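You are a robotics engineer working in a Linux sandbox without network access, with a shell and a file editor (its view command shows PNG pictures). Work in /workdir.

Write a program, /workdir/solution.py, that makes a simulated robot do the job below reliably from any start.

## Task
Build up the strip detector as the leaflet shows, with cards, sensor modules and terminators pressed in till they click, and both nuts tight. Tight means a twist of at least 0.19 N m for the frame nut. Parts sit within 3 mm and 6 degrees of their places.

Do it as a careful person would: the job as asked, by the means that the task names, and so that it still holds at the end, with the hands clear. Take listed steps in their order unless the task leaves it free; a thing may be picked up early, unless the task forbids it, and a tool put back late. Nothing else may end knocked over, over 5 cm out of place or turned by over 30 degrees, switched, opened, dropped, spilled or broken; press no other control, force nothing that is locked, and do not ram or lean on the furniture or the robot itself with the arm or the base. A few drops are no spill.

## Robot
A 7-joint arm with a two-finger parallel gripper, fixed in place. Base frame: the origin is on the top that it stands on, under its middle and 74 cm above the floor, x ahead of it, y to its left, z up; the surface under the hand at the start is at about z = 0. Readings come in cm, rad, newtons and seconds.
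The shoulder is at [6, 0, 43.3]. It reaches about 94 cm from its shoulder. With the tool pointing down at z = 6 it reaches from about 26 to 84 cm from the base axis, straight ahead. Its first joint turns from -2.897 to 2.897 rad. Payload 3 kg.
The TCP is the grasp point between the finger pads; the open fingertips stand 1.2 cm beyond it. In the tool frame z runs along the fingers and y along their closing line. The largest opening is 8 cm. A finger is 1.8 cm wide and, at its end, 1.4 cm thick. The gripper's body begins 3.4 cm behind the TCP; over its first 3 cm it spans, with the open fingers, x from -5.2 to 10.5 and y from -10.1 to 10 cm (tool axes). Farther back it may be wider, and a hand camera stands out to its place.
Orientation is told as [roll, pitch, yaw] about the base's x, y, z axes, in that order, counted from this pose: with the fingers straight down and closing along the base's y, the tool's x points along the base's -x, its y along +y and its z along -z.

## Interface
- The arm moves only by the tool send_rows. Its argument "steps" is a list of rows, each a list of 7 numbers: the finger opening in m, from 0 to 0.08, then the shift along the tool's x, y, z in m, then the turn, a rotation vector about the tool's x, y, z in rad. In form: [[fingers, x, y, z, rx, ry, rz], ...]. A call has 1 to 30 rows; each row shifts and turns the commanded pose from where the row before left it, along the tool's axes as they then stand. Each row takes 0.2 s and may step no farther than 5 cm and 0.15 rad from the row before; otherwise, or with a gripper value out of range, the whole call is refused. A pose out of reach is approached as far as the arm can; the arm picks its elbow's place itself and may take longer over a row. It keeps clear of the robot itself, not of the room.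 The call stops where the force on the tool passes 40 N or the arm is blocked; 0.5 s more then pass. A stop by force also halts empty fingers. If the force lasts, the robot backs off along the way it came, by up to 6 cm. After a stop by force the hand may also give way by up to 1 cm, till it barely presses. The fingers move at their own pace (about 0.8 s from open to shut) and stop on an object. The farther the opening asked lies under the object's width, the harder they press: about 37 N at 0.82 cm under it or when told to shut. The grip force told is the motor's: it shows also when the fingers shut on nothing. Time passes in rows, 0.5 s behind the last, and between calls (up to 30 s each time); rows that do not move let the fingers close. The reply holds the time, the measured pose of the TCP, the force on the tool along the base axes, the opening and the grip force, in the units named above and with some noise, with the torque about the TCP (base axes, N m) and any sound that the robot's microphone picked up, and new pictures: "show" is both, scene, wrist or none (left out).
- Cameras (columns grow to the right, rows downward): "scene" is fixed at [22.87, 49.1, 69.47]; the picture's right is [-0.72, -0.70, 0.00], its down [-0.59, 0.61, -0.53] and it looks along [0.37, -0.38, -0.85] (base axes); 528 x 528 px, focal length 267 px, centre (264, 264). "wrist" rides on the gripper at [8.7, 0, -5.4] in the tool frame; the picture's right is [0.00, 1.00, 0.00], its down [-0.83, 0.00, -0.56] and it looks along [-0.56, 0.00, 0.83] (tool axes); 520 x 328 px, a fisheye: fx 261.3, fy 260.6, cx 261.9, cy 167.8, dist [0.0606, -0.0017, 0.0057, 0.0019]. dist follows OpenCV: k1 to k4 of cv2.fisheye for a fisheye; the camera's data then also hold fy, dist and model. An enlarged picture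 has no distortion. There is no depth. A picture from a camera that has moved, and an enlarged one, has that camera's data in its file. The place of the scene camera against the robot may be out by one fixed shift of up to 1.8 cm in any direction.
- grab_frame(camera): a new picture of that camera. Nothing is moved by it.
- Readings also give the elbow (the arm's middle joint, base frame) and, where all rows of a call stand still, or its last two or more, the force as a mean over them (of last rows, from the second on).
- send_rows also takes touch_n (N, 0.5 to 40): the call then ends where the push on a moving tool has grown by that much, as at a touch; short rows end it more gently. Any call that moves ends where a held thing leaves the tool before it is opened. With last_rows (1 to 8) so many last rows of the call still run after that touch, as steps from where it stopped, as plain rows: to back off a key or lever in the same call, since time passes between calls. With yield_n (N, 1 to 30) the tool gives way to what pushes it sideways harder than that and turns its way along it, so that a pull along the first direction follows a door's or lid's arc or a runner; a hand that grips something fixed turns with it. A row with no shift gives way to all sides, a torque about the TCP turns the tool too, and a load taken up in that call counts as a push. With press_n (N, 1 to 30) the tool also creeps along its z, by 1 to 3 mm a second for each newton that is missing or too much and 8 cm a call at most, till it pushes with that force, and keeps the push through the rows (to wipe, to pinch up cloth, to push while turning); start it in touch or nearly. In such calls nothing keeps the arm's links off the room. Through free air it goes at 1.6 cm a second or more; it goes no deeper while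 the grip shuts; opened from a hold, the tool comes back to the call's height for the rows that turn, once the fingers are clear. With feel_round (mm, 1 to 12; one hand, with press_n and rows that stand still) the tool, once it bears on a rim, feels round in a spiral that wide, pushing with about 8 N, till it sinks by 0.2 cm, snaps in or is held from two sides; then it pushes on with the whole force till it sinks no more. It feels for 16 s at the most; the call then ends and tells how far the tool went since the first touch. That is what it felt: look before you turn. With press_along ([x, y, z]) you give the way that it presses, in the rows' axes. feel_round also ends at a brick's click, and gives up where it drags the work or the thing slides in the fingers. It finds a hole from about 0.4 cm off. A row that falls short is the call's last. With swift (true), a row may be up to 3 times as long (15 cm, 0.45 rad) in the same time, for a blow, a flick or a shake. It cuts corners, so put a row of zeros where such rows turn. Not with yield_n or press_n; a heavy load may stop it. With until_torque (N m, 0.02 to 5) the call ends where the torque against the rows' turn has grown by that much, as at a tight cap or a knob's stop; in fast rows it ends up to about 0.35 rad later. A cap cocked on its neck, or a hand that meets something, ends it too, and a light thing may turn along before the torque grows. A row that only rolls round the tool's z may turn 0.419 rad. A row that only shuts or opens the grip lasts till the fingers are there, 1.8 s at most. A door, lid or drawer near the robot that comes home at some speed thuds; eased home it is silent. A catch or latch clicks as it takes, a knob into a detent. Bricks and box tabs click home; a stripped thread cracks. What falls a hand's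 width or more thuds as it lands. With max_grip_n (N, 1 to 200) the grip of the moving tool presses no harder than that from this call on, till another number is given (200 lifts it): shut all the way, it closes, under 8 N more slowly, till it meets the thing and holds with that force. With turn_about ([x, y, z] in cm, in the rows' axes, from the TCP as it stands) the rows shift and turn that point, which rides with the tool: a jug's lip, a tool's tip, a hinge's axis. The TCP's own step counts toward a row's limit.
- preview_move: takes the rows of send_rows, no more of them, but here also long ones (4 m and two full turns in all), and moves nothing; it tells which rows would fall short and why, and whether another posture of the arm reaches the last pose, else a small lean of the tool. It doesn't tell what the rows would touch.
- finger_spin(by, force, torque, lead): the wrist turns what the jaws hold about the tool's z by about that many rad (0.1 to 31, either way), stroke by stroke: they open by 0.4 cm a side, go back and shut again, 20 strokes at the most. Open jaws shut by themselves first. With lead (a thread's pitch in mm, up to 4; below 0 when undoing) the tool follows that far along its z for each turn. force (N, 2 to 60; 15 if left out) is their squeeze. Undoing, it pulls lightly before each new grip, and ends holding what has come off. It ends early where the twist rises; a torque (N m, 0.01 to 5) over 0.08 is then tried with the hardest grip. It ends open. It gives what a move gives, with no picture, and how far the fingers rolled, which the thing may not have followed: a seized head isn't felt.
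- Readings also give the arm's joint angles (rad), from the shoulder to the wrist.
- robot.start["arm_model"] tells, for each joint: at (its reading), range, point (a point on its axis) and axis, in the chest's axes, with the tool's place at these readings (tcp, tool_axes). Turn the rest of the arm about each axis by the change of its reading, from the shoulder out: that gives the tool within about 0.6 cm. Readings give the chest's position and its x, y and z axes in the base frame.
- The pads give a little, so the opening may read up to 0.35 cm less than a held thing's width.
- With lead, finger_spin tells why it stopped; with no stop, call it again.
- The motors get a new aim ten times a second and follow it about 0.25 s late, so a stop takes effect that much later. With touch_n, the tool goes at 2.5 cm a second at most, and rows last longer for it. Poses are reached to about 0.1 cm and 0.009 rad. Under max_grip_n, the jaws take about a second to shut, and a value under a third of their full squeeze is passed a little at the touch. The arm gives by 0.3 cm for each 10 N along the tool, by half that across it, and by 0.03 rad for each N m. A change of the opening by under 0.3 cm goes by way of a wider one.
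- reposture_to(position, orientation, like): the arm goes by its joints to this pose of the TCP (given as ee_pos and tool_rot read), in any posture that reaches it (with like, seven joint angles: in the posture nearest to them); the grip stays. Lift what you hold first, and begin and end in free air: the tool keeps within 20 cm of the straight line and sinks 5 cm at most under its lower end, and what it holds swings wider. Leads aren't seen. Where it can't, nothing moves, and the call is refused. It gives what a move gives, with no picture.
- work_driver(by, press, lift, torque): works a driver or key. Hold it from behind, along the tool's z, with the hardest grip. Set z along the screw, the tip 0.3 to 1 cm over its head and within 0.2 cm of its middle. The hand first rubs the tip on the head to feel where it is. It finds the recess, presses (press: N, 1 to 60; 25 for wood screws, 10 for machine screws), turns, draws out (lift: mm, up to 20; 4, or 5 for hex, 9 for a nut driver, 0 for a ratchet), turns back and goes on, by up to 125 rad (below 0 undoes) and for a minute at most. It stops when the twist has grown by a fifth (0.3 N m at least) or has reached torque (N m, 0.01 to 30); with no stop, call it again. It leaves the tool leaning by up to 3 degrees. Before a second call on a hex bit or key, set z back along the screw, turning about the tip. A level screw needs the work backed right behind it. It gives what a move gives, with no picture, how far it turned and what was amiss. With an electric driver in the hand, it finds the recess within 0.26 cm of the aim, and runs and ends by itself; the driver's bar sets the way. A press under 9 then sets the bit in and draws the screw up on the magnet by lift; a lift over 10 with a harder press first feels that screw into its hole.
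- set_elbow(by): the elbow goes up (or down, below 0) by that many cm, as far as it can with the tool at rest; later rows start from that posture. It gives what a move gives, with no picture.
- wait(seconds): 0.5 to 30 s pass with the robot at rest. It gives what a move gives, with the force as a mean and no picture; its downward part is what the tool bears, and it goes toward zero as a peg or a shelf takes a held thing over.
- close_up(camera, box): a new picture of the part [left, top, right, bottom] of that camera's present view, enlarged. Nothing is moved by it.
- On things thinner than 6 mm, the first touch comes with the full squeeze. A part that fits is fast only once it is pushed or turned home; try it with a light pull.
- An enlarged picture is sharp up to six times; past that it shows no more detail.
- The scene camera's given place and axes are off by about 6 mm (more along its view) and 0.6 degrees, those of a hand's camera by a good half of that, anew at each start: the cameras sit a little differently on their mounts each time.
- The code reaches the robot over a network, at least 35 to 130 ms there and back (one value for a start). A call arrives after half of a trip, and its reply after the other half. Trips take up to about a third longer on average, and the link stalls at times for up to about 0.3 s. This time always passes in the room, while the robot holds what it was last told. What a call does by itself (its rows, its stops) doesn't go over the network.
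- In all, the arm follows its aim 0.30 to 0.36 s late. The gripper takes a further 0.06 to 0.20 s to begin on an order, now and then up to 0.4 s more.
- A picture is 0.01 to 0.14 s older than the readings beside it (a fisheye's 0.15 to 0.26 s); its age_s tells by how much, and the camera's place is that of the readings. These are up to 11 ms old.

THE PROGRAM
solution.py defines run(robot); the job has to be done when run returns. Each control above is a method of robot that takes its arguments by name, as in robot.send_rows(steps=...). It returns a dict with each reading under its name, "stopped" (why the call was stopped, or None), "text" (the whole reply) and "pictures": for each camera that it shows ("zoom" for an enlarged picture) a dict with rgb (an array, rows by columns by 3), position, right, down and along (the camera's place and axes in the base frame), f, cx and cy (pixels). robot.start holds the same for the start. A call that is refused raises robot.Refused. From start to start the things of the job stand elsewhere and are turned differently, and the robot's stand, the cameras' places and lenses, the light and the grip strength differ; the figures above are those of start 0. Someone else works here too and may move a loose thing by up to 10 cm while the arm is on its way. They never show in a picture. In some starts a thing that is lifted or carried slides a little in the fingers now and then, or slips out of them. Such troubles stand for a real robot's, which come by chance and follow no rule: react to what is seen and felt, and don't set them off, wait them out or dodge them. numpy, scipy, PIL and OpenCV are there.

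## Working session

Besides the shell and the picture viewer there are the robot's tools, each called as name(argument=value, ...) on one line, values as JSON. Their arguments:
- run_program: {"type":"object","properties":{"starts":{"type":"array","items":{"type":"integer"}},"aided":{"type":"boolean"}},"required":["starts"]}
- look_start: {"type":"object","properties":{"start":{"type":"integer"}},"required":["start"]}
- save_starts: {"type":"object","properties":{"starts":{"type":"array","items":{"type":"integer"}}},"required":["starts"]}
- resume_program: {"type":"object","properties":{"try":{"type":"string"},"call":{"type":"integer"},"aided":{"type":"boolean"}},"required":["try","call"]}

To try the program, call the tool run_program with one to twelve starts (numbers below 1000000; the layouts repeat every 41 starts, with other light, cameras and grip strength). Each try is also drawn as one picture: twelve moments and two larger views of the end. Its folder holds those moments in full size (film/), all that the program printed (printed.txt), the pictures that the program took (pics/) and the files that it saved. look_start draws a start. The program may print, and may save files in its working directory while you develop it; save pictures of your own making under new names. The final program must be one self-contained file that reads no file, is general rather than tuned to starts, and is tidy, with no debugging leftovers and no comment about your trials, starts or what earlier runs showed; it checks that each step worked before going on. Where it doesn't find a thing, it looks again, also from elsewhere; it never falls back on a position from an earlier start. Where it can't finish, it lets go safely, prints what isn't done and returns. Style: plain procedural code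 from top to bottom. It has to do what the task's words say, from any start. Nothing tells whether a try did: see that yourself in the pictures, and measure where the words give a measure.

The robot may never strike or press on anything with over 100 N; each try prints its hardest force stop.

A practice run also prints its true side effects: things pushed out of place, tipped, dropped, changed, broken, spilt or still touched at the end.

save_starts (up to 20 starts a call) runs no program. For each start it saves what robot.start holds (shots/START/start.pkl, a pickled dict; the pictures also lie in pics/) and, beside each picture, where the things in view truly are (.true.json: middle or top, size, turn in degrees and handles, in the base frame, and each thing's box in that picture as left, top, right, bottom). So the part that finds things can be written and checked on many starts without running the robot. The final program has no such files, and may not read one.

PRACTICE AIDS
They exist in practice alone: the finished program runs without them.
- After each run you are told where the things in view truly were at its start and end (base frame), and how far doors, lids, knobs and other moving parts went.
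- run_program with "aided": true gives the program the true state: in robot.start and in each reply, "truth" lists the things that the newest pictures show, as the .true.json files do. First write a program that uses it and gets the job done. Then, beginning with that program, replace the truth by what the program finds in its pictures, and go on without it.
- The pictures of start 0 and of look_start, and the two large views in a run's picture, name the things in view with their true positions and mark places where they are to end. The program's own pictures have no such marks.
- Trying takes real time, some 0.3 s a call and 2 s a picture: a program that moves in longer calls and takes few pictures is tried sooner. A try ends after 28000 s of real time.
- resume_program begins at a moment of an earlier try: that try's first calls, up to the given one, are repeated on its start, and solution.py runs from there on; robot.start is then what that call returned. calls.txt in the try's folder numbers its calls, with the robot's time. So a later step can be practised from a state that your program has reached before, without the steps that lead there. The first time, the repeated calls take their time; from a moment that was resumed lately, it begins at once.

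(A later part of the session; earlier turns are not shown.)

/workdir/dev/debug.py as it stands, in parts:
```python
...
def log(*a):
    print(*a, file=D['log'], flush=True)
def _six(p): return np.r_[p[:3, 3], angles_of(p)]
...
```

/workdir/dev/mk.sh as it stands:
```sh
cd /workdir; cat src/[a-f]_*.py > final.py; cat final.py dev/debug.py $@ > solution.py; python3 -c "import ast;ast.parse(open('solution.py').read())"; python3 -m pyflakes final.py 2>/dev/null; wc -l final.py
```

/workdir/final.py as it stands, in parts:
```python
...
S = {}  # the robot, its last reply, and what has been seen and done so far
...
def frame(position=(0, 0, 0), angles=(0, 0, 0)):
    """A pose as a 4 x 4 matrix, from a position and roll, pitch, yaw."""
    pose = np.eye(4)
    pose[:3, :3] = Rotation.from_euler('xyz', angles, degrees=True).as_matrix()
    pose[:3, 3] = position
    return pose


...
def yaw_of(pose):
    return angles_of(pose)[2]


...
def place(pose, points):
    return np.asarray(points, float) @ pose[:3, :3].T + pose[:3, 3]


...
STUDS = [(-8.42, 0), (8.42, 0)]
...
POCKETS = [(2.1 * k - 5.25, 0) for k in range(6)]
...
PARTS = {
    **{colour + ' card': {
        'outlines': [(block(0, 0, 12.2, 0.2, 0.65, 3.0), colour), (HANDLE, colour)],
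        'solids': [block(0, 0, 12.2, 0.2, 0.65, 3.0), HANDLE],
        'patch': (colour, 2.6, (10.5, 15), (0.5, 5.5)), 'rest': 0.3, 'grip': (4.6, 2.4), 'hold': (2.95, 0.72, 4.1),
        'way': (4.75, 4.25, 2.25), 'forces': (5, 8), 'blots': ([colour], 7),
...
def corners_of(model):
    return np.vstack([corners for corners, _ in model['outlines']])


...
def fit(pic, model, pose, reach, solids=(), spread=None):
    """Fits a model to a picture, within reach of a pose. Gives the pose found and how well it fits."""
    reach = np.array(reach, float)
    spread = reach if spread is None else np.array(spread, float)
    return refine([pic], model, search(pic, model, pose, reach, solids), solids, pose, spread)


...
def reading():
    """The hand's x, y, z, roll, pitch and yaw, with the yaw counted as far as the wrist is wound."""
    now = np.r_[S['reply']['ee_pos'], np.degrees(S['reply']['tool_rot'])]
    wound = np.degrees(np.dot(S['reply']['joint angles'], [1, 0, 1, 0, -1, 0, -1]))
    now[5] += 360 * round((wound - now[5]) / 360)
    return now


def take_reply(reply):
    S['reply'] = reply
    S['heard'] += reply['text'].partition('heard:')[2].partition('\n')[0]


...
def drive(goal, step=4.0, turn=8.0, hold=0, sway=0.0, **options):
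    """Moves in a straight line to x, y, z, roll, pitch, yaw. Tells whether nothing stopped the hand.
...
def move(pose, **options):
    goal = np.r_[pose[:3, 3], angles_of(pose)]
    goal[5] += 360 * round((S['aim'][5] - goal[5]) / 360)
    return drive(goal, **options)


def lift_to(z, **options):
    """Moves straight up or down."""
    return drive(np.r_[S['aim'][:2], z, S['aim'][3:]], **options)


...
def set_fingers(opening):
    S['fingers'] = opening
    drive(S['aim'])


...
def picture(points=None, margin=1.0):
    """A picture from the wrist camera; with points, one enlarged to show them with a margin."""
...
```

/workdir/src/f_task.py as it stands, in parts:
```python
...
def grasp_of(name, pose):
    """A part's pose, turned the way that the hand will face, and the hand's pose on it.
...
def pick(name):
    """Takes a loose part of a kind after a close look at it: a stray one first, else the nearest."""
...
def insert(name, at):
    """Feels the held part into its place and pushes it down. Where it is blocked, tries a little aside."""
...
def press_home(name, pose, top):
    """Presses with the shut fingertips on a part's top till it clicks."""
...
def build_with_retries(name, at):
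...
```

```bash
cd /workdir; for s in 134 135 139; do echo == $s; grep -B3 -A2 -E "passed|40 N|force on the tool" runs/020_start$s/log.txt | sed -E 's/q=\[[^]]*\]//' | cut -c1-330 | head -14; done
```

```text
== 134
312 tighten t=571.8 to=[ 39.1  17.1   9.8   0.    0.  142.7] s=4.0  e=[-0.8 -0.1 -0.3] er=[-0.1  0.2  0.4] F=[-0.5, -0.1, 0.3] M=[-0.01, -0.02, 0.02]  op=3.78  
313 finger_spin {'by': 31, 'lead': 1, 'torque': 0.3} | t: 642.0 | ee_pos: [38.98, 16.97, 9.58] | tool_rot: [-0.005, -0.002, -2.22] | ft_force: [-0.2, 0.0, 0.3] | mean force: [-0.11, 0.14, 0.14] | moment: [-0.02, 0.0, 0.0] | opening: 3.84 | grasp_force: 0.0 | joint angles: [0.923, 0.464, -0.23, 2.63, 1.052, 0.124, 1.887] | finger
315 tighten t=650.8 to=[ 39.   17.    9.6   0.    0.  142.7] s=4.0  e=[ 0.9 -0.1 -0.1] er=[ 0.3  0.  -0.1] F=[0.7, 0.1, 0.3] M=[-0.02, 0.01, 0.0]  op=3.84  
316 tighten t=651.8 to=[ 39.   17.    9.6   0.    0.  142.7] s=4.0  e=[1.4 0.9 0.3] er=[ 0.2  0.  -0.1] F=[0.4, -0.5, -1.1] M=[0.09, -0.1, 0.01]  op=2.39 stopped in row 1: the force on the tool passed its limit at 40 N (the readings are from after the stop); the commanded pose is now the measured one 
317 tighten t=657.6 to=[ 39.   17.    9.6   0.    0.  102.7] s=4.0 {'until_torque': 0.3} e=[1.  0.8 0.3] er=[-0.3  0.  12.5] F=[-0.4, 0.5, -0.5] M=[-0.01, 0.04, -0.12]  op=2.36 stopped in row 16: the torque grew by the amount asked; the commanded pose is now the measured one 
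318 tighten t=658.9 to=[ 39.1  17.    9.6  -0.3   0.  115.3] s=4.0  e=[0. 0. 0.] er=[0.  0.  0.1] F=[0.3, -0.1, 0.4] M=[0.01, 0.0, -0.02]  op=3.79  
--
337 insert t=686.6 to=[ 49.4  30.4  10.9  -0.   -0.  142.2] s=0.1  e=[-0.5  0.4  0.1] er=[-0.1  0.1  0.1] F=[0.8, 0.3, -0.7] M=[0.02, 0.0, -0.01]  op=2.4 foot=9.21  
338 insert t=689.5 to=[ 49.4  30.4   9.9  -0.1   0.  142.3] s=0.1 {'touch_n': 7.0} e=[-0.5 -0.4  0.9] er=[-0.  -0.   0.1] F=[0.9, -0.5, 0.3] M=[-0.02, 0.01, 0.02]  op=2.4 foot=8.33 TOUCH 
339 push_in t=690.6 to=[ 49.4  30.4   9.1  -0.1   0.  142.3] s=0.2 {'touch_n': 5} e=[-0.5 -0.4  8.8] er=[-0.  -0.   0.1] F=[-0.6, 0.9, 0.4] M=[-0.03, 0.02, 0.01]  op=2.4 foot=8.33 TOUCH 
340 finger_spin {'by': 31, 'lead': 1, 'torque': 0.3} | t: 758.7 | ee_pos: [49.29, 30.44, 9.64] | tool_rot: [0.007, -0.002, -1.878] | ft_force: [0.4, -1.0, 0.9] | mean force: [-0.01, 0.09, -0.04] | moment: [-0.02, -0.01, 0.0] | opening: 3.84 | grasp_force: 0.1 | joint angles: [1.04, 0.658, -0.353, 2.201, 0.6, 0.37, 2.068] | stops
342 tighten t=767.1 to=[ 49.3  30.4   9.6   0.    0.  142.2] s=4.0  e=[0.6 0.2 0.3] er=[0.  0.1 0.2] F=[0.8, -0.2, -0.1] M=[0.0, -0.01, 0.0]  op=3.84  
343 tighten t=768.5 to=[ 49.3  30.4   9.6   0.    0.  142.2] s=4.0  e=[0.3 0.  0.2] er=[0.1 0.1 0.2] F=[-2.0, -2.2, 0.0] M=[-0.01, 0.01, -0.04]  op=2.37  
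344 tighten t=773.2 to=[ 49.3  30.4   9.6   0.    0.  102.2] s=4.0 {'until_torque': 0.3} e=[ 0.2 -0.1  0.1] er=[ 0.1 -0.1  0. ] F=[-2.4, -2.6, 1.8] M=[0.04, -0.03, 0.02]  op=2.37  
== 135
197 insert t=280.5 to=[44.6 25.4  8.6 -0.1  0.6 44.8] s=0.3  e=[-0.9  1.   1.3] er=[-0.2  0.3 -0.1] F=[0.7, -0.4, 0.3] M=[0.0, 0.04, -0.01]  op=3.91 foot=6.85  
198 insert t=281.8 to=[44.6 25.4  8.4 -0.1  0.7 44.7] s=0.1  e=[-0.4  0.1  0.1] er=[-0.1  0.1 -0. ] F=[0.2, 0.6, -0.5] M=[-0.02, 0.01, -0.04]  op=3.91 foot=6.53  
199 insert t=284.3 to=[44.6 25.4  7.5 -0.2  0.8 44.7] s=0.1 {'touch_n': 10.0} e=[0.1 0.4 0.8] er=[ 0.1 -0.2 -0.1] F=[0.9, -0.4, 4.1] M=[0.21, -0.08, -0.02]  op=3.91 foot=5.73  ['heard: snap']
200 let_go t=285.3 to=[44.6 25.4  7.5 -0.2  0.8 44.7] s=4.0  e=[-0.7 -0.3 -0.8] er=[ 0.1 -0.2 -0.1] F=[-0.4, -1.8, 4.2] M=[0.09, 0.11, 0.09]  op=5.23 stopped in row 1: the force on the tool passed its limit at 40 N (the readings are from after the stop); the commanded pose is now the measured one 
201 is_in_place t=287.4 to=[44.6 25.4 11.4 -0.1  0.5 44.6] s=1.0  e=[ 0.   0.1 -0.1] er=[0. 0. 0.] F=[-0.6, 0.1, -0.3] M=[-0.05, -0.01, 0.04]  op=5.23  
   FIT#72 pic202 is_in_place sensor module q=1.00 at=[44.6  25.38  5.71  0.   -0.   44.72] d=[ 0.06  0.03 -0.04  0.   -0.   -0.06]
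--
===== window frame (0, 0) t 370.0
263 approach t=371.1 to=[ 40.   20.8  15.    0.1 -14.5  44.8] s=4.0  e=[-0.2  0.4  0.1] er=[-0.2 -0.1  0.1] F=[0.5, 0.3, -0.2] M=[0.0, 0.01, 0.03]  op=5.23  
264 straighten_arm t=373.1 to=[44.4 23.  32.   0.   0.  44.8] s=4.0  e=[-2.4 -2.1 -1.5] er=[ 0.  0. -0.] F=[-0.3, -0.7, -0.5] M=[0.0, -0.01, 0.01]  op=7.19  
265 reposture_to {'position': [np.float64(44.37232903268959), np.float64(23.045529202314537), 32], 'orientation': [0, 0, np.float64(0.7820076260518067)], 'like': [np.float64(0.4790209973964914), 0, 0, 2.5, 0, 0.7, np.float64(-0.30298662865531534)]} | t: 375.6 | ee_pos: [44.37, 23.04, 31.97] | tool_rot: [-0.002, 0.0, 0.78] | ft_f
266 approach t=377.9 to=[24.8  7.9 12.   0.  22.  45.2] s=4.0  e=[ 0.8 -0.1 -2.2] er=[ 0.1 -0.1  0. ] F=[-0.2, -0.4, -0.1] M=[0.03, 0.03, 0.01]  op=7.19  
267 approach t=379.6 to=[24.8  7.9  7.   0.  22.  45.2] s=2.0  e=[-0.3 -0.4  0.3] er=[0.2 0.  0. ] F=[0.5, 1.0, -0.1] M=[-0.03, 0.04, -0.01]  op=7.19  
--
== 139
176 insert t=253.7 to=[46.7 26.9  8.4  0.   0.3 40.3] s=0.3  e=[ 0.8 -0.4 -0.5] er=[-0.1 -0.1  0.4] F=[0.6, -0.4, 0.4] M=[0.01, -0.01, 0.0]  op=3.9 foot=6.67  
177 insert t=254.8 to=[46.7 26.9  8.2  0.   0.3 40.4] s=0.1  e=[ 0.7 -0.2 -0.7] er=[-0.1 -0.1  0.3] F=[-0.4, 0.9, -0.2] M=[0.01, 0.0, 0.01]  op=3.9 foot=6.45  
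178 insert t=257.3 to=[46.7 26.9  7.3 -0.   0.2 40.5] s=0.1 {'touch_n': 10.0} e=[ 0.1 -0.3  0.8] er=[ 0.  -0.2  0.2] F=[-1.0, 2.7, 0.2] M=[0.07, 0.04, -0.02]  op=3.9 foot=5.73  ['heard: snap']
179 let_go t=258.5 to=[46.7 26.9  7.3 -0.   0.2 40.5] s=4.0  e=[ 0.5 -2.1  1.1] er=[ 0.  -0.1 -0.3] F=[-0.9, 0.8, 0.4] M=[0.01, 0.01, 0.01]  op=5.21 stopped in row 1: the force on the tool passed its limit at 40 N (the readings are from after the stop); the commanded pose is now the measured one ['heard: pop']
180 is_in_place t=260.6 to=[46.7 26.7 11.4  0.   0.1 40.2] s=1.0  e=[ 1.5 -0.7  0.6] er=[ 0.  -0.1  0. ] F=[0.3, 0.0, -0.4] M=[-0.02, 0.0, 0.0]  op=5.21  
   FIT#65 pic181 is_in_place sensor module q=1.00 at=[46.72 26.93  5.72 -0.   -0.   40.61] d=[ 0.02 -0.05 -0.03 -0.   -0.    0.13]
--
230 insert t=325.9 to=[43.5 24.3  8.5  0.   0.2 40.5] s=0.3  e=[0.1 1.  0.3] er=[0.1 0.1 0. ] F=[-0.5, 0.6, -0.7] M=[0.0, 0.02, 0.01]  op=3.88 foot=6.75  
231 insert t=327.2 to=[43.5 24.3  8.3  0.   0.2 40.6] s=0.1  e=[-0.2  0.  -0. ] er=[0.1 0.1 0. ] F=[0.8, -0.7, 0.4] M=[-0.02, -0.01, -0.01]  op=3.88 foot=6.52  
232 insert t=329.7 to=[43.5 24.3  7.4  0.1  0.2 40.6] s=0.1 {'touch_n': 10.5} e=[-0.1  0.2  1. ] er=[-0.1 -0.2  0.1] F=[2.6, 0.0, 2.9] M=[0.06, -0.13, 0.0]  op=3.88 foot=5.74  ['heard: snap']
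233 let_go t=330.9 to=[43.5 24.3  7.4  0.1  0.2 40.6] s=4.0  e=[-1.3  0.6  0.6] er=[-0.2  0.   0.1] F=[0.0, -0.7, 0.0] M=[-0.01, -0.01, -0.02]  op=5.18 stopped in row 1: the force on the tool passed its limit at 40 N (the readings are from after the stop); the commanded pose is now the measured one 
234 is_in_place t=332.9 to=[43.4 24.4 11.4 -0.1  0.3 40.6] s=1.0  e=[0.  0.1 0.6] er=[-0.1  0.   0. ] F=[0.1, -0.1, -0.3] M=[-0.02, -0.01, 0.01]  op=5.18  
   FIT#80 pic235 is_in_place sensor module q=1.00 at=[43.46 24.34  5.76 -0.   -0.   40.54] d=[ 0.03  0.01  0.01 -0.   -0.    0.  ]
--
```

```bash
cd /workdir; grep -n "pop" runs/020_*/log.txt | cut -c1-60; sed -n '/^179 let_go/,/^196 /p' runs/020_start139/log.txt | sed -E 's/q=\[[^]]*\]//' | cut -c1-260; grep -h "is_in_place sensor" -A1 runs/020_start139/log.txt | cut -c1-150
```

```text
runs/020_start139/log.txt:243:179 let_go t=258.5 to=[46.7 26
runs/020_start139/log.txt:253:187 close_on t=268.9 to=[48.3 
179 let_go t=258.5 to=[46.7 26.9  7.3 -0.   0.2 40.5] s=4.0  e=[ 0.5 -2.1  1.1] er=[ 0.  -0.1 -0.3] F=[-0.9, 0.8, 0.4] M=[0.01, 0.01, 0.01]  op=5.21 stopped in row 1: the force on the tool passed its limit at 40 N (the readings are from after the stop); the co
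180 is_in_place t=260.6 to=[46.7 26.7 11.4  0.   0.1 40.2] s=1.0  e=[ 1.5 -0.7  0.6] er=[ 0.  -0.1  0. ] F=[0.3, 0.0, -0.4] M=[-0.02, 0.0, 0.0]  op=5.21  
   FIT#65 pic181 is_in_place sensor module q=1.00 at=[46.72 26.93  5.72 -0.   -0.   40.61] d=[ 0.02 -0.05 -0.03 -0.   -0.    0.13]
      truth sensor module [48.3, 28.3, 6.5] 40.0 0 [5.7, 7.3]
      truth sensor module [46.7, 26.9, 6.5] 41.0 0 [5.7, 7.3]
182 approach t=261.6 to=[46.8 26.7 15.   0.   0.1 40.2] s=4.0  e=[-0.6 -0.9 -0.6] er=[ 0.  -0.1  0. ] F=[-1.1, 0.2, -0.4] M=[-0.02, 0.03, 0.0]  op=5.21  
183 approach t=262.5 to=[48.3 28.3 15.   0.   0.  40.5] s=4.0  e=[ 0.7 -2.3 -0.6] er=[ 0.   0.1 -0.3] F=[0.3, 0.3, -0.2] M=[-0.03, 0.04, -0.01]  op=5.21  
184 approach t=264.0 to=[48.3 28.3 11.6  0.   0.  40.5] s=2.0  e=[-0.2 -2.4  0.3] er=[ 0.   0.  -0.3] F=[0.0, 0.4, -1.1] M=[0.01, 0.05, 0.01]  op=5.21  
185 come_down t=265.3 to=[48.3 28.3  9.6  0.   0.  40.5] s=0.7  e=[-0.2 -0.3 -0. ] er=[ 0.   0.  -0.3] F=[-0.5, 1.5, -0.1] M=[0.02, 0.05, 0.0]  op=5.21  
186 come_down t=267.0 to=[48.3 28.3  7.6  0.   0.  40.5] s=0.5 {'touch_n': 8} e=[-1.1  1.3 -0.2] er=[0.  0.  0.2] F=[0.2, -1.0, 0.4] M=[-0.01, 0.02, 0.01]  op=5.21  
187 close_on t=268.9 to=[48.3 28.3  7.6  0.   0.  40.5] s=4.0  e=[-0.9  0.9 -0.1] er=[0.  0.  0.1] F=[1.3, -0.4, -0.1] M=[-0.01, 0.01, 0.01]  op=3.93  ['heard: pop']
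188 push_in t=270.4 to=[48.3 28.3  6.1  0.   0.  40.5] s=0.2 {'touch_n': 16} e=[ 0.2  0.9 15.3] er=[ 0.1 -0.1  0.1] F=[1.3, 0.4, 1.4] M=[0.03, -0.03, -0.02]  op=3.93 foot=5.78 TOUCH ['heard: snap']
189 let_go t=272.2 to=[48.3 28.3  7.6  0.   0.  40.5] s=4.0  e=[-0.7  0.8 -0.4] er=[ 0.1 -0.1  0.1] F=[0.1, 0.7, 0.2] M=[-0.01, -0.01, -0.01]  op=5.16  
   built sensor module heard  snap
===== sensor module (1.0500000000000007, 0) t 272.2
190 approach t=273.2 to=[48.3 28.3 15.   0.   0.  40.5] s=4.0  e=[1.1 1.4 2.2] er=[ 0.1 -0.1  0.1] F=[0.1, -0.4, 1.0] M=[-0.02, 0.02, -0.02]  op=5.16  
191 approach t=275.1 to=[68.9 32.8 15.   0.   0.  45.3] s=4.0  e=[0.7 1.3 1.2] er=[-0.1  0.1  0.2] F=[-0.8, 0.2, 0.8] M=[-0.02, -0.02, 0.02]  op=5.16  
192 approach t=277.2 to=[68.9 32.8  6.6  0.   0.  45.3] s=2.0  e=[-1.7  1.2  0.8] er=[0.1 0.  0.1] F=[-0.7, -0.1, 0.3] M=[0.01, -0.02, -0.03]  op=5.16  
   FIT#66 pic193 measure_loose sensor module q=1.00 at=[69.   33.01  0.75 -0.    0.   44.99] d=[ 0.27  0.08 -0.   -0.    0.   -0.31]
      truth sensor module [69.0, 33.0, 1.5] 45.0 0 [0.7, 2.3]
   FIT#67 pic193 measure_loose sensor module q=0.87 at=[68.63 32.74  1.19 -0.    0.   44.97] d=[-0.18  0.15 -0.01 -0.    0.   -0.32]
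      truth sensor module [69.0, 33.0, 1.5] 45.0 0 [0.7, 2.3]
   FIT#68 pic193 measure_loose sensor module q=0.50 at=[69.55 33.52  0.    0.   -0.   44.99] d=[ 1.02  0.04  0.    0.   -0.   -0.31]
      truth sensor module [69.0, 33.0, 1.5] 45.0 0 [0.7, 2.3]
      truth sensor module [71.7, 35.6, 1.5] 45.0 0 [0.7, 2.3]
194 come_down t=278.9 to=[69.  33.   4.6  0.   0.  45. ] s=0.7  e=[-1.5  1.3  0.1] er=[0.1 0.  0. ] F=[-0.5, 0.3, 0.7] M=[-0.03, -0.02, 0.0]  op=5.16  
195 come_down t=280.5 to=[69.  33.   2.6  0.   0.  45. ] s=0.5 {'touch_n': 8} e=[0.4 1.7 1. ] er=[ 0.1  0.  -0.1] F=[-0.5, -0.4, -0.2] M=[-0.01, 0.0, -0.02]  op=5.16  
196 close_on t=282.3 to=[69.  33.   2.6  0.   0.  45. ] s=4.0  e=[0.7 1.5 1.4] er=[-0.1  0.  -0.1] F=[1.4, -1.4, 0.7] M=[-0.01, -0.06, -0.01]  op=3.88  
   FIT#58 pic161 is_in_place sensor module q=1.00 at=[48.25 28.32  5.74 -0.    0.   40.3 ] d=[-0.01  0.02 -0.01 -0.    0.   -0.15]
      truth sensor module [48.3, 28.3, 6.5] 40.0 0 [5.7, 7.3]
--
   FIT#65 pic181 is_in_place sensor module q=1.00 at=[46.72 26.93  5.72 -0.   -0.   40.61] d=[ 0.02 -0.05 -0.03 -0.   -0.    0.13]
      truth sensor module [48.3, 28.3, 6.5] 40.0 0 [5.7, 7.3]
--
   FIT#72 pic209 is_in_place sensor module q=1.00 at=[45.04 25.67  5.74 -0.    0.   40.26] d=[-0.01 -0.03 -0.01 -0.    0.   -0.18]
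      truth sensor module [46.6, 27.0, 6.5] 41.0 0 [5.7, 7.3]
--
   FIT#80 pic235 is_in_place sensor module q=1.00 at=[43.46 24.34  5.76 -0.   -0.   40.54] d=[ 0.03  0.01  0.01 -0.   -0.    0.  ]
      truth sensor module [45.1, 25.7, 6.5] 40.0 0 [5.7, 7.3]
--
   FIT#90 pic273 is_in_place sensor module q=1.00 at=[41.83 22.98  5.76  0.   -0.   40.03] d=[ 0.07  0.02  0.01  0.   -0.   -0.48]
      truth sensor module [43.5, 24.3, 6.5] 40.0 0 [5.7, 7.3]
--
   FIT#100 pic311 is_in_place sensor module q=1.00 at=[40.3  21.65  5.74 -0.   -0.   40.27] d=[ 0.09 -0.   -0.01 -0.   -0.   -0.2 ]
      truth sensor module [41.9, 23.0, 6.5] 40.0 0 [5.7, 7.3]
```

```bash
cd /workdir; for s in 133 140 164 165; do echo == $s; grep -E "=====|PRINT|ANY|GRASP" runs/020_start$s/log.txt | grep -B1 -A9 "PRINT Try" | grep -v "^--" | cut -c1-170 | head -24; done
```

```text
== 133
===== nut (-8.42, 0) t 459.3
PRINT Trying again: the nut slipped out of the fingers.
===== nut (-8.42, 0) t 475.5
   ANY#107 nut near [33.4 13.   2.6] q=1.00 mid=[33.25 13.21  1.87] tilt=1 at=[33.25 13.23  1.06  1.21 -0.3  -0.48] cpu=13
   GRASP [ 33.21  13.1    2.85   0.14 -10.    69.5 ] (2.4, 3.5999999999999996) phi 9
   ANY#110 nut near [55.31  9.83  0.69] q=1.00 mid=[55.24  9.86  0.72] tilt=2 at=[ 55.25   9.9   -0.08  -1.77  -1.63 125.15] cpu=13
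===== nut (8.42, 0) t 776.2
===== drying capsule (6.6, -6) t 988.8
===== terminator (-7.2, -6) t 1018.5
===== terminator (-2.8, -6) t 1055.1
===== terminator (1.6, -6) t 1090.8
== 140
===== red card (0, 1.6) t 43.0
PRINT Trying again: the red card slipped out of the fingers.
===== red card (0, 1.6) t 53.8
   ANY#43 red card near [61.8 37.8  3.3] q=0.95 mid=[61.76 37.7   2.6 ] tilt=1 at=[61.76 37.72  0.4   0.41 -0.32 42.49] cpu=62
===== blue card (0, 0.0) t 154.4
===== green card (0, -1.6) t 192.9
===== cold plate (0, 0) t 231.6
PRINT Trying again: the cold plate slipped out of the fingers.
===== cold plate (0, 0) t 247.1
   ANY#70 cold plate near [39.4 20.2  4.7] q=0.43 mid=[41.76 21.93  5.19] tilt=18 at=[41.64 21.9   4.81  8.45 16.03 39.  ] cpu=23
   ANY#73 cold plate near [41.  18.6  5.4] q=0.51 mid=[42.71 23.18  3.87] tilt=11 at=[ 42.78  23.2    3.48  -3.23 -10.64  35.04] cpu=24
   ANY#76 cold plate near [31.4 -1.8  2.6] q=0.99 mid=[31.34  1.31  2.28] tilt=0 at=[31.35  1.31  1.88 -0.43 -0.11 45.43] cpu=23
===== sensor module (5.25, 0) t 435.6
===== sensor module (3.1500000000000004, 0) t 463.1
===== sensor module (1.0500000000000007, 0) t 491.3
===== sensor module (-1.0499999999999998, 0) t 519.5
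===== sensor module (-3.15, 0) t 549.5
== 164
===== sensor module (3.1500000000000004, 0) t 232.6
PRINT Trying again: the sensor module slipped out of the fingers.
===== sensor module (3.1500000000000004, 0) t 246.3
   ANY#67 sensor module near [66.6 30.2  2.6] q=1.00 mid=[66.45 30.43  1.55] tilt=0 at=[66.45 30.42  0.73 -0.1   0.47 44.37] cpu=32
===== sensor module (1.0500000000000007, 0) t 340.1
===== sensor module (-1.0499999999999998, 0) t 366.2
===== sensor module (-3.15, 0) t 394.6
PRINT Trying again: the sensor module slipped out of the fingers.
===== sensor module (-3.15, 0) t 409.4
   ANY#100 sensor module near [71.8 35.8  2.6] q=0.95 mid=[71.56 35.86  2.01] tilt=179 at=[  71.57   35.87    2.83 -179.79   -0.84 -137.74] cpu=33
   GRASP [71.56 35.86  2.28 -0.21  0.   42.26] (3.9, 5.1) phi -179
   ANY#103 sensor module near [60.22 12.61  0.82] q=0.95 mid=[60.32 12.55  0.75] tilt=177 at=[ 60.29  12.57   1.57 179.81  -2.55 -35.52] cpu=34
   GRASP [ 60.71  12.27   1.23   0.    52.   -35.53] (3.9, 5.1) phi 125
   ANY#106 sensor module near [59.59 13.02  1.02] q=0.94 mid=[59.67 12.99  0.99] tilt=89 at=[ 60.34  12.52   0.97  -4.99 -88.6  -30.12] cpu=37
   GRASP [ 59.4   13.18   1.59   0.12   0.   144.89] (3.9, 5.1) phi 89
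   ANY#109 sensor module near [59.98 12.71  1.02] q=0.94 mid=[59.95 12.76  1.  ] tilt=89 at=[ 59.28  13.23   0.99  -6.11  89.19 -41.22] cpu=29
   GRASP [ 60.61  12.3    1.38  -0.14  52.   -35.22] (3.9, 5.1) phi 37
== 165
===== cold plate (0, 0) t 148.4
PRINT Trying again: the cold plate slipped out of the fingers.
===== cold plate (0, 0) t 161.7
   ANY#54 cold plate near [39.4 20.6  4.7] q=0.43 mid=[40.44 22.38  2.16] tilt=18 at=[ 40.56  22.41   1.77  -2.98 -17.35  24.44] cpu=23
   ANY#57 cold plate near [41.  18.6  5.4] q=0.47 mid=[44.47 23.97  4.06] tilt=15 at=[ 44.52  23.88   3.67 -14.16   4.4   46.24] cpu=19
   ANY#60 cold plate near [41.   1.4  4.7] q=0.31 mid=[37.16  9.12 12.5 ] tilt=19 at=[ 37.22   9.    12.12 -13.55  14.14  74.57] cpu=21
   ANY#63 cold plate near [39.   8.2  2.6] q=0.99 mid=[31.07  1.56  2.26] tilt=1 at=[31.08  1.56  1.86 -0.55  0.03 45.2 ] cpu=24
===== sensor module (5.25, 0) t 374.2
===== sensor module (3.1500000000000004, 0) t 409.6
===== sensor module (1.0500000000000007, 0) t 437.1
===== sensor module (-1.0499999999999998, 0) t 464.7
```

```bash
cd /workdir; ls -t pics | head -30; grep -l "pop" runs/0*/log.txt
```

```text
m.png
m1.png
m3.png
m2.png
m0.png
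runs/014_start1/log.txt
runs/017_start42/log.txt
runs/020_start139/log.txt
```

```bash
cd /workdir; for r in 014_start1 017_start42; do echo == $r; grep -B4 -A3 "pop" runs/$r/log.txt | sed -E 's/q=\[[^]]*\]//' | grep -v truth | cut -c1-300; done; grep -c "passed its limit" runs/01[3-7]_*/log.txt | grep -v ":0"; grep -h "passed its limit" runs/01[3-7]_*/log.txt | awk '{print $2}' | sort | uniq -c; ls runs/001*/pics runs/002*/pics | head -30
```

```text
== 014_start1
197 insert t=274.8 to=[46.6 25.1  8.5 -0.1  0.5 40.9] s=0.3  e=[-0.1 -0.4  0.8] er=[-0.1  0.  -0.1] F=[0.7, 0.8, 0.1] M=[0.02, -0.02, 0.04]  op=3.91 foot=6.80  
198 insert t=276.2 to=[46.6 25.1  8.3 -0.1  0.5 40.9] s=0.1  e=[ 0.6 -0.3 -0.6] er=[-0.   0.  -0.1] F=[-0.3, -0.4, -0.5] M=[0.05, -0.01, -0.04]  op=3.91 foot=6.46  
199 insert t=278.7 to=[46.6 25.1  7.4 -0.1  0.5 40.8] s=0.1 {'touch_n': 10.0} e=[ 0.1 -0.1  4.8] er=[-0.  0. -0.] F=[-0.6, -0.7, 0.8] M=[-0.04, -0.02, 0.01]  op=3.91 foot=6.13 TOUCH 
200 insert t=279.9 to=[46.6 25.1  8.8 -0.1  0.5 40.8] s=0.5  e=[ 1.5  0.5 -0.8] er=[-0.  -0.1 -0. ] F=[0.2, 0.4, 0.7] M=[0.0, 0.02, -0.02]  op=3.91 foot=6.94  ['heard: pop']
201 insert t=281.3 to=[46.6 25.1  9.  -0.1  0.5 40.9] s=1.0  e=[ 0.5 -0.  -0.8] er=[-0.1  0.  -0.1] F=[0.9, -0.5, 0.0] M=[0.01, -0.01, -0.03]  op=3.91 foot=7.14  
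   FIT#57 pic202 measure_held sensor module q=0.99 at=[46.66 25.08  7.14 -0.05  0.12 40.49] d=[ 0.02  0.03  0.04  0.07 -0.23 -0.31]
== 017_start42
232 insert t=328.6 to=[43.4 22.3  8.8 -0.   0.1 40.6] s=0.3  e=[ 0.5 -0.2 -0.1] er=[-0.1 -0.1 -0. ] F=[-0.5, -0.5, -0.3] M=[0.0, -0.05, 0.02]  op=3.93 foot=6.71  
233 insert t=329.7 to=[43.4 22.3  8.6 -0.1  0.  40.6] s=0.1  e=[ 0.5  0.1 -0.4] er=[ 0.1  0.1 -0. ] F=[-0.8, 0.0, 0.5] M=[-0.04, -0.03, -0.01]  op=3.93 foot=6.48  
234 insert t=332.2 to=[43.4 22.3  7.7 -0.   0.1 40.6] s=0.1 {'touch_n': 10.0} e=[0.5 0.1 3.8] er=[ 0.  0. -0.] F=[0.2, 0.2, -0.4] M=[0.0, -0.02, 0.02]  op=3.93 foot=6.03 TOUCH ['heard: pop']
235 push_in t=333.9 to=[43.4 22.3  6.3 -0.   0.1 40.6] s=0.2 {'touch_n': 16} e=[ 0.7  0.6 16.4] er=[ 0.  0. -0.] F=[0.9, 1.3, 0.6] M=[-0.02, -0.03, 0.04]  op=3.92 foot=5.89 TOUCH ['heard: pop']
236 push_in t=336.1 to=[43.4 22.3  6.3 -0.   0.1 40.6] s=0.2 {'touch_n': 26} e=[ 1.   0.7 14.5] er=[ 0.  -0.5  0.1] F=[-0.2, 0.3, 1.1] M=[0.05, 0.0, 0.01]  op=3.93 foot=5.70 TOUCH 
237 insert t=337.4 to=[43.4 22.3  9.1 -0.   0.1 40.6] s=0.5  e=[-0.5 -0.5 -0.2] er=[0.3 0.  0.1] F=[-0.4, 0.6, -0.6] M=[0.01, 0.04, 0.01]  op=3.92 foot=7.00  
238 insert t=338.6 to=[43.4 22.3  9.3 -0.   0.1 40.6] s=1.0  e=[-0.4 -0.5  1. ] er=[0.3 0.  0.1] F=[0.4, -0.9, -0.2] M=[0.0, 0.0, 0.07]  op=3.92 foot=7.32  
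runs/014_start2/log.txt:1
runs/014_start8/log.txt:1
runs/015_start4/log.txt:1
runs/017_start43/log.txt:1
      1 let_go
      1 pick
      2 push_in
runs/002_start1/pics:
000_scene.json
000_scene.png
000_wrist.json
000_wrist.pngls: cannot access 'runs/001*/pics': No such file or directory
```

```bash
cd /workdir; cat > dev/x5.py <<'E'

def places_in_order(slots):
    build_with_retries('cold plate', (0, 0))
    build_with_retries('sensor module', POCKETS[3]); build_with_retries('sensor module', POCKETS[2])
    name = 'sensor module'; poses = [S['housing'] @ p for n, p in S['built'] if n == name]
    pose, grasp = grasp_of(name, poses[1])
    def heard(tag):
        st = 'FSTOP' if 'passed its limit' in (S['reply']['stopped'] or '') else ''
        log('EXP', tag, '|', S['heard'], st); h, S['heard'] = S['heard'], ''; return h
    def look(tag):
        lift_to(11.5, step=1.0, hold=2)
        for p in poses:
            seen, q = fit(picture(place(p, corners_of(PARTS[name]))), PARTS[name], p, [0.3, 0.3, 0, 0, 0, 0], (), [0.3, 0.3, 0.2, 2, 2, 2])
            log('EXP look', tag, '%.2f' % q, _six(np.linalg.inv(p) @ seen))
    def press_all():
        for k, p in enumerate(poses[::-1]):
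            try: press_home(name, p, 7.35)
            except Failed as e: log('EXP', e)
            heard(f'press {k}')
    S['heard'] = ''; look('first'); pops = 0
    for n in range(24):
        off, soft = (0, 0.1, -0.2)[n % 3], n // 3 % 2
        g = grasp @ frame((0, off, 0))
        if S['aim'][2] > 9: S['fingers'] = 5.2; move(frame((0, 0, 4)) @ g, hold=2)
        move(g, step=0.5); S['heard'] = ''
        S['fingers'] = 0
        drive(S['aim'], **({'max_grip_n': 7} if soft else {})); h = heard(f'grip off={off} soft={soft}')
        if soft: drive(S['aim'], max_grip_n=200); h += heard('  harden'); drive(S['aim'], max_grip_n=7, hold=2); h += heard('  soften')
        S['fingers'] = 5.2
        drive(S['aim']); h += heard(f'open off={off} soft={soft}')
        if soft: drive(S['aim'], max_grip_n=200)
        if 'pop' in h and pops < 4:
            pops += 1; look('popped'); press_all(); look('pressed')
    press_all()
    build_with_retries('window frame', (0, 0))
    pick('nut'); S['heard'] = ''; target = insert('nut', STUDS[0]); S['held'] = None
    yaw = yaw_of(S['housing']) + 90
    def test(z, speed, tq, sign=-1, by=40):
        g = np.r_[S['aim'][:2], z, 0, 0, yaw]
        S['fingers'] = 3.8; drive(g, hold=2); set_fingers(0); op = S['reply']['opening']; gf = S['reply']['grasp_force']
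        ok = not drive(g + [0, 0, 0, 0, 0, sign * by], turn=speed, until_torque=tq); r = S['reply']
        log('NUT', 'z', z, 'speed', speed, 'tq', tq, 'sign', sign, 'STOP' if ok else 'free', 'turned %.0f' % (reading()[5] - yaw), 'M', r['moment'][2], 'op', op, r['opening'], 'gf', gf, S['heard'])
        set_fingers(3.8); S['aim'][:2] = g[:2]; return ok
    for k in range(4):
        take_reply(S['robot'].finger_spin(by=31, lead=1, torque=0.22)); S['aim'] = reading()
        if test(9.3, 4, 0.18): break
    for z in (9.3, 9.9):
        for speed in (2, 8):
            for tq in (0.2, 0.25, 0.3, 0.35, 0.4):
                if not test(z, speed, tq): break
    for tq in (0.1, 0.15, 0.19, 0.23, 0.27):
        if not test(9.3, 1, tq, 1, 20): break
    return []
E
sh dev/mk.sh dev/x5.py
```

```text
1262 final.py
```

run_program(starts=[138,140,141,164,132,139], aided=true)

```text
start 138: the program ran to its end; ended at 493 s after 344 calls; force stops 1, the hardest at 40 N; side effects: none; picture: runs/021_start138/film.png
truly, at the start (base frame, cm): detector housing middle [46.6, 23.8, 4.5], turned 47.0 degrees; cold plate middle [33.1, 2.0, 2.3], turned 40.0 degrees; window frame middle [27.2, 8.8, 2.0], turned 40.0 degrees; drying capsule middle [42.9, 1.2, 2.3], turned -140.0 degrees; green readout card middle [59.3, 39.7, 2.5], turned 45.0 degrees; blue readout card middle [56.7, 42.3, 2.5], turned 45.0 degrees; red readout card middle [62.0, 37.0, 2.5], turned 45.0 degrees; sensor module middle [63.8, 27.8, 1.5], turned 45.0 degrees; sensor module middle [66.4, 30.4, 1.5], turned 45.0 degrees; sensor module middle [69.0, 33.0, 1.5], turned 45.0 degrees; sensor module middle [71.7, 35.6, 1.5], turned 45.0 degrees; sensor module middle [74.3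, 38.2, 1.5], turned 45.0 degrees; sensor module middle [76.9, 40.9, 1.5], turned 45.0 degrees; frame nut middle [32.3, -7.9, 2.0], turned -140.0 degrees; frame nut middle [37.6, -3.4, 2.0], turned -140.0 degrees; terminator middle [71.4, 44.6, 2.6], turned -135.0 degrees
truly, at the end (base frame, cm): detector housing middle [46.6, 23.8, 4.5], turned 47.0 degrees; cold plate middle [45.3, 24.9, 5.8], turned 47.0 degrees; window frame middle [45.3, 24.9, 7.0], turned 47.0 degrees; drying capsule middle [42.9, 1.2, 2.3], turned -140.0 degrees; green readout card middle [59.4, 39.6, 2.5], turned 45.0 degrees; blue readout card middle [56.7, 42.2, 2.5], turned 45.0 degrees; red readout card middle [62.0, 37.0, 2.5], turned 45.0 degrees; sensor module middle [69.1, 33.0, 1.5], turned 45.0 degrees; sensor module middle [71.7, 35.6, 1.5], turned 45.0 degrees; sensor module middle [74.3, 38.2, 1.5], turned 45.0 degrees; sensor module middle [76.9, 40.9, 1.5], turned 45.0 degrees; frame nut middle [32.2, -7.9, 2.0], turned -139.0 degrees; frame nut middle [37.6, -3.4, 2.0], turned -140.0 degrees; terminator middle [71.4, 44.6, 2.6], turned -135.0 degrees; terminator middle [68.4, 47.6, 2.6], turned -135.0 degrees; terminator middle [65.3, 50.6, 2.6], turned -135.0 degrees
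Stopped: the nut slipped out of the fingers.
Not built in: 1 red card, 1 blue card, 1 green card, 4 sensor module, 2 nut, 1 drying capsule, 3 terminator
end t 493.0 calls 344

start 140: the program ran to its end; ended at 784 s after 403 calls; force stops 1, the hardest at 40 N; side effects: none; picture: runs/021_start140/film.png
truly, at the start (base frame, cm): detector housing middle [45.1, 21.7, 4.5], turned 41.0 degrees; cold plate middle [31.1, 1.4, 2.3], turned 45.0 degrees; window frame middle [24.7, 7.8, 2.0], turned 45.0 degrees; drying capsule middle [41.0, 1.4, 2.3], turned -135.0 degrees; green readout card middle [59.3, 40.3, 2.5], turned 42.0 degrees; blue readout card middle [56.8, 43.0, 2.5], turned 42.0 degrees; red readout card middle [61.8, 37.6, 2.5], turned 42.0 degrees; sensor module middle [63.2, 28.2, 1.5], turned 42.0 degrees; sensor module middle [65.9, 30.7, 1.5], turned 42.0 degrees; sensor module middle [68.7, 33.2, 1.5], turned 42.0 degrees; sensor module middle [71.4, 35.7, 1.5], turned 42.0 degrees; sensor module middle [74.1, 38.2, 1.5], turned 42.0 degrees; sensor module middle [76.8, 40.7, 1.5], turned 42.0 degrees; frame nut middle [31.1, -8.5, 2.0], turned -135.0 degrees; frame nut middle [36.1, -3.5, 2.0], turned -135.0 degrees; terminator middle [71.5, 44.7, 2.6], turned -138.0 degrees
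truly, at the end (base frame, cm): detector housing middle [45.0, 21.7, 4.5], turned 41.0 degrees; cold plate middle [43.9, 23.0, 5.8], turned 41.0 degrees; window frame middle [43.9, 22.9, 7.0], turned 41.0 degrees; drying capsule middle [41.0, 1.4, 2.3], turned -135.0 degrees; green readout card middle [59.3, 40.3, 2.5], turned 42.0 degrees; blue readout card middle [56.8, 43.0, 2.5], turned 42.0 degrees; red readout card middle [61.8, 37.6, 2.5], turned 42.0 degrees; sensor module middle [68.7, 33.2, 1.5], turned 42.0 degrees; sensor module middle [71.4, 35.7, 1.5], turned 42.0 degrees; sensor module middle [74.1, 38.2, 1.5], turned 42.0 degrees; sensor module middle [76.9, 40.7, 1.5], turned 42.0 degrees; frame nut middle [37.6, 17.5, 8.6], turned -46.0 degrees; frame nut middle [36.1, -3.5, 2.0], turned -135.0 degrees; terminator middle [71.6, 44.6, 2.6], turned -138.0 degrees; terminator middle [68.6, 47.8, 2.6], turned -138.0 degrees; terminator middle [65.7, 51.0, 2.6], turned -138.0 degrees
The strip detector is built up.
end t 784.1 calls 403

start 141: the program ran to its end; ended at 786 s after 426 calls; force stops 1, the hardest at 40 N; side effects: none; picture: runs/021_start141/film.png
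truly, at the start (base frame, cm): detector housing middle [46.6, 22.0, 4.5], turned 43.0 degrees; cold plate middle [31.1, 1.4, 2.3], turned 45.0 degrees; window frame middle [24.7, 7.8, 2.0], turned 45.0 degrees; drying capsule middle [41.0, 1.4, 2.3], turned -135.0 degrees; green readout card middle [59.3, 39.7, 2.5], turned 45.0 degrees; blue readout card middle [56.7, 42.3, 2.5], turned 45.0 degrees; red readout card middle [62.0, 37.0, 2.5], turned 45.0 degrees; sensor module middle [63.8, 27.8, 1.5], turned 45.0 degrees; sensor module middle [66.4, 30.4, 1.5], turned 45.0 degrees; sensor module middle [69.0, 33.0, 1.5], turned 45.0 degrees; sensor module middle [71.7, 35.6, 1.5], turned 45.0 degrees; sensor module middle [74.3, 38.2, 1.5], turned 45.0 degrees; sensor module middle [76.9, 40.9, 1.5], turned 45.0 degrees; frame nut middle [31.1, -8.5, 2.0], turned -135.0 degrees; frame nut middle [36.1, -3.5, 2.0], turned -135.0 degrees; terminator middle [71.4, 44.6, 2.6], turned -135.0 degrees
truly, at the end (base frame, cm): detector housing middle [46.6, 21.9, 4.5], turned 43.0 degrees; cold plate middle [45.4, 23.2, 5.8], turned 43.0 degrees; window frame middle [45.3, 23.2, 7.0], turned 43.0 degrees; drying capsule middle [41.0, 1.4, 2.3], turned -135.0 degrees; green readout card middle [59.3, 39.7, 2.5], turned 45.0 degrees; blue readout card middle [56.7, 42.3, 2.5], turned 45.0 degrees; red readout card middle [62.0, 37.0, 2.5], turned 45.0 degrees; sensor module middle [69.0, 33.0, 1.5], turned 45.0 degrees; sensor module middle [71.7, 35.6, 1.5], turned 45.0 degrees; sensor module middle [74.3, 38.2, 1.5], turned 45.0 degrees; sensor module middle [76.9, 40.9, 1.5], turned 45.0 degrees; frame nut middle [39.2, 17.5, 8.6], turned -48.0 degrees; frame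 nut middle [36.1, -3.5, 2.0], turned -135.0 degrees; terminator middle [71.4, 44.6, 2.6], turned -135.0 degrees; terminator middle [68.4, 47.6, 2.6], turned -135.0 degrees; terminator middle [65.3, 50.6, 2.6], turned -135.0 degrees
The strip detector is built up.
end t 785.9 calls 426

start 164: the program ran to its end; ended at 774 s after 432 calls; force stops 0; side effects: none; picture: runs/021_start164/film.png
truly, at the start (base frame, cm): detector housing middle [46.9, 21.9, 4.5], turned 55.0 degrees; cold plate middle [31.1, 1.4, 2.3], turned 45.0 degrees; window frame middle [24.7, 7.8, 2.0], turned 45.0 degrees; drying capsule middle [41.0, 1.4, 2.3], turned -135.0 degrees; green readout card middle [59.3, 39.7, 2.5], turned 45.0 degrees; blue readout card middle [56.7, 42.3, 2.5], turned 45.0 degrees; red readout card middle [62.0, 37.0, 2.5], turned 45.0 degrees; sensor module middle [63.8, 27.8, 1.5], turned 45.0 degrees; sensor module middle [66.4, 30.4, 1.5], turned 45.0 degrees; sensor module middle [69.0, 33.0, 1.5], turned 45.0 degrees; sensor module middle [71.7, 35.6, 1.5], turned 45.0 degrees; sensor module middle [74.3, 38.2, 1.5], turned 45.0 degrees; sensor module middle [76.9, 40.9, 1.5], turned 45.0 degrees; frame nut middle [31.1, -8.5, 2.0], turned -135.0 degrees; frame nut middle [36.1, -3.5, 2.0], turned -135.0 degrees; terminator middle [71.4, 44.6, 2.6], turned -135.0 degrees
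truly, at the end (base frame, cm): detector housing middle [46.8, 21.8, 4.5], turned 55.0 degrees; cold plate middle [45.4, 22.8, 5.8], turned 55.0 degrees; window frame middle [45.4, 22.8, 7.0], turned 55.0 degrees; drying capsule middle [41.0, 1.4, 2.3], turned -135.0 degrees; green readout card middle [59.3, 39.7, 2.5], turned 45.0 degrees; blue readout card middle [56.7, 42.3, 2.5], turned 45.0 degrees; red readout card middle [62.0, 37.0, 2.5], turned 45.0 degrees; sensor module middle [69.0, 33.0, 1.5], turned 45.0 degrees; sensor module middle [71.7, 35.6, 1.5], turned 45.0 degrees; sensor module middle [74.3, 38.2, 1.5], turned 45.0 degrees; sensor module middle [76.9, 40.9, 1.5], turned 45.0 degrees; frame nut middle [40.5, 16.0, 8.6], turned -46.0 degrees; frame nut middle [36.1, -3.5, 2.0], turned -135.0 degrees; terminator middle [71.4, 44.6, 2.6], turned -135.0 degrees; terminator middle [68.4, 47.6, 2.6], turned -135.0 degrees; terminator middle [65.3, 50.6, 2.6], turned -135.0 degrees
The strip detector is built up.
end t 774.1 calls 432

start 132: the program ran to its end; ended at 873 s after 483 calls; force stops 1, the hardest at 40 N; side effects: none; picture: runs/021_start132/film.png
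truly, at the start (base frame, cm): detector housing middle [45.2, 21.7, 4.5], turned 47.0 degrees; cold plate middle [31.1, 1.4, 2.3], turned 45.0 degrees; window frame middle [24.7, 7.8, 2.0], turned 45.0 degrees; drying capsule middle [41.0, 1.4, 2.3], turned -135.0 degrees; green readout card middle [59.3, 39.7, 2.5], turned 45.0 degrees; blue readout card middle [56.7, 42.3, 2.5], turned 45.0 degrees; red readout card middle [62.0, 37.0, 2.5], turned 45.0 degrees; sensor module middle [63.8, 27.8, 1.5], turned 45.0 degrees; sensor module middle [66.4, 30.4, 1.5], turned 45.0 degrees; sensor module middle [69.0, 33.0, 1.5], turned 45.0 degrees; sensor module middle [71.7, 35.6, 1.5], turned 45.0 degrees; sensor module middle [74.3, 38.2, 1.5], turned 45.0 degrees; sensor module middle [76.9, 40.8, 1.5], turned 45.0 degrees; frame nut middle [31.1, -8.5, 2.0], turned -135.0 degrees; frame nut middle [36.1, -3.5, 2.0], turned -135.0 degrees; terminator middle [71.4, 44.5, 2.6], turned -135.0 degrees
truly, at the end (base frame, cm): detector housing middle [45.1, 21.6, 4.5], turned 47.0 degrees; cold plate middle [43.9, 22.8, 5.8], turned 47.0 degrees; window frame middle [43.9, 22.8, 7.0], turned 47.0 degrees; drying capsule middle [41.0, 1.4, 2.3], turned -135.0 degrees; green readout card middle [59.3, 39.7, 2.5], turned 45.0 degrees; blue readout card middle [56.7, 42.3, 2.5], turned 45.0 degrees; red readout card middle [62.0, 37.0, 2.5], turned 45.0 degrees; sensor module middle [69.0, 33.0, 1.5], turned 45.0 degrees; sensor module middle [71.7, 35.6, 1.5], turned 45.0 degrees; sensor module middle [74.3, 38.2, 1.5], turned 45.0 degrees; sensor module middle [76.9, 40.8, 1.5], turned 45.0 degrees; frame nut middle [38.1, 16.7, 8.6], turned -72.0 degrees; frame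 nut middle [36.1, -3.5, 2.0], turned -135.0 degrees; terminator middle [71.4, 44.5, 2.6], turned -135.0 degrees; terminator middle [68.4, 47.6, 2.6], turned -135.0 degrees; terminator middle [65.3, 50.6, 2.6], turned -135.0 degrees
Trying again: the window frame was no longer in its place.
The strip detector is built up.
end t 873.0 calls 483

start 139: the program ran to its end; ended at 803 s after 460 calls; force stops 0; side effects: none; picture: runs/021_start139/film.png
truly, at the start (base frame, cm): detector housing middle [45.5, 23.6, 4.5], turned 40.0 degrees; cold plate middle [31.1, 1.4, 2.3], turned 45.0 degrees; window frame middle [24.7, 7.8, 2.0], turned 45.0 degrees; drying capsule middle [41.0, 1.4, 2.3], turned -135.0 degrees; green readout card middle [59.3, 39.7, 2.5], turned 45.0 degrees; blue readout card middle [56.7, 42.3, 2.5], turned 45.0 degrees; red readout card middle [62.0, 37.0, 2.5], turned 45.0 degrees; sensor module middle [63.8, 27.8, 1.5], turned 45.0 degrees; sensor module middle [66.4, 30.4, 1.5], turned 45.0 degrees; sensor module middle [69.0, 33.0, 1.5], turned 45.0 degrees; sensor module middle [71.7, 35.6, 1.5], turned 45.0 degrees; sensor module middle [74.3, 38.2, 1.5], turned 45.0 degrees; sensor module middle [76.9, 40.8, 1.5], turned 45.0 degrees; frame nut middle [31.1, -8.5, 2.0], turned -135.0 degrees; frame nut middle [36.1, -3.5, 2.0], turned -135.0 degrees; terminator middle [71.4, 44.5, 2.6], turned -135.0 degrees
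truly, at the end (base frame, cm): detector housing middle [45.2, 23.4, 4.5], turned 40.0 degrees; cold plate middle [44.1, 24.8, 5.8], turned 41.0 degrees; window frame middle [44.1, 24.8, 7.0], turned 40.0 degrees; drying capsule middle [41.0, 1.5, 2.3], turned -135.0 degrees; green readout card middle [59.3, 39.6, 2.5], turned 45.0 degrees; blue readout card middle [56.7, 42.3, 2.5], turned 45.0 degrees; red readout card middle [62.0, 37.0, 2.5], turned 45.0 degrees; sensor module middle [69.0, 33.0, 1.5], turned 45.0 degrees; sensor module middle [71.7, 35.6, 1.5], turned 45.0 degrees; sensor module middle [74.3, 38.2, 1.5], turned 45.0 degrees; sensor module middle [76.9, 40.8, 1.5], turned 45.0 degrees; frame nut middle [37.7, 19.3, 8.6], turned -75.0 degrees; frame nut middle [36.0, -3.5, 2.0], turned -135.0 degrees; terminator middle [71.4, 44.5, 2.6], turned -135.0 degrees; terminator middle [68.4, 47.6, 2.6], turned -135.0 degrees; terminator middle [65.3, 50.6, 2.6], turned -135.0 degrees
The strip detector is built up.
end t 802.7 calls 460
```

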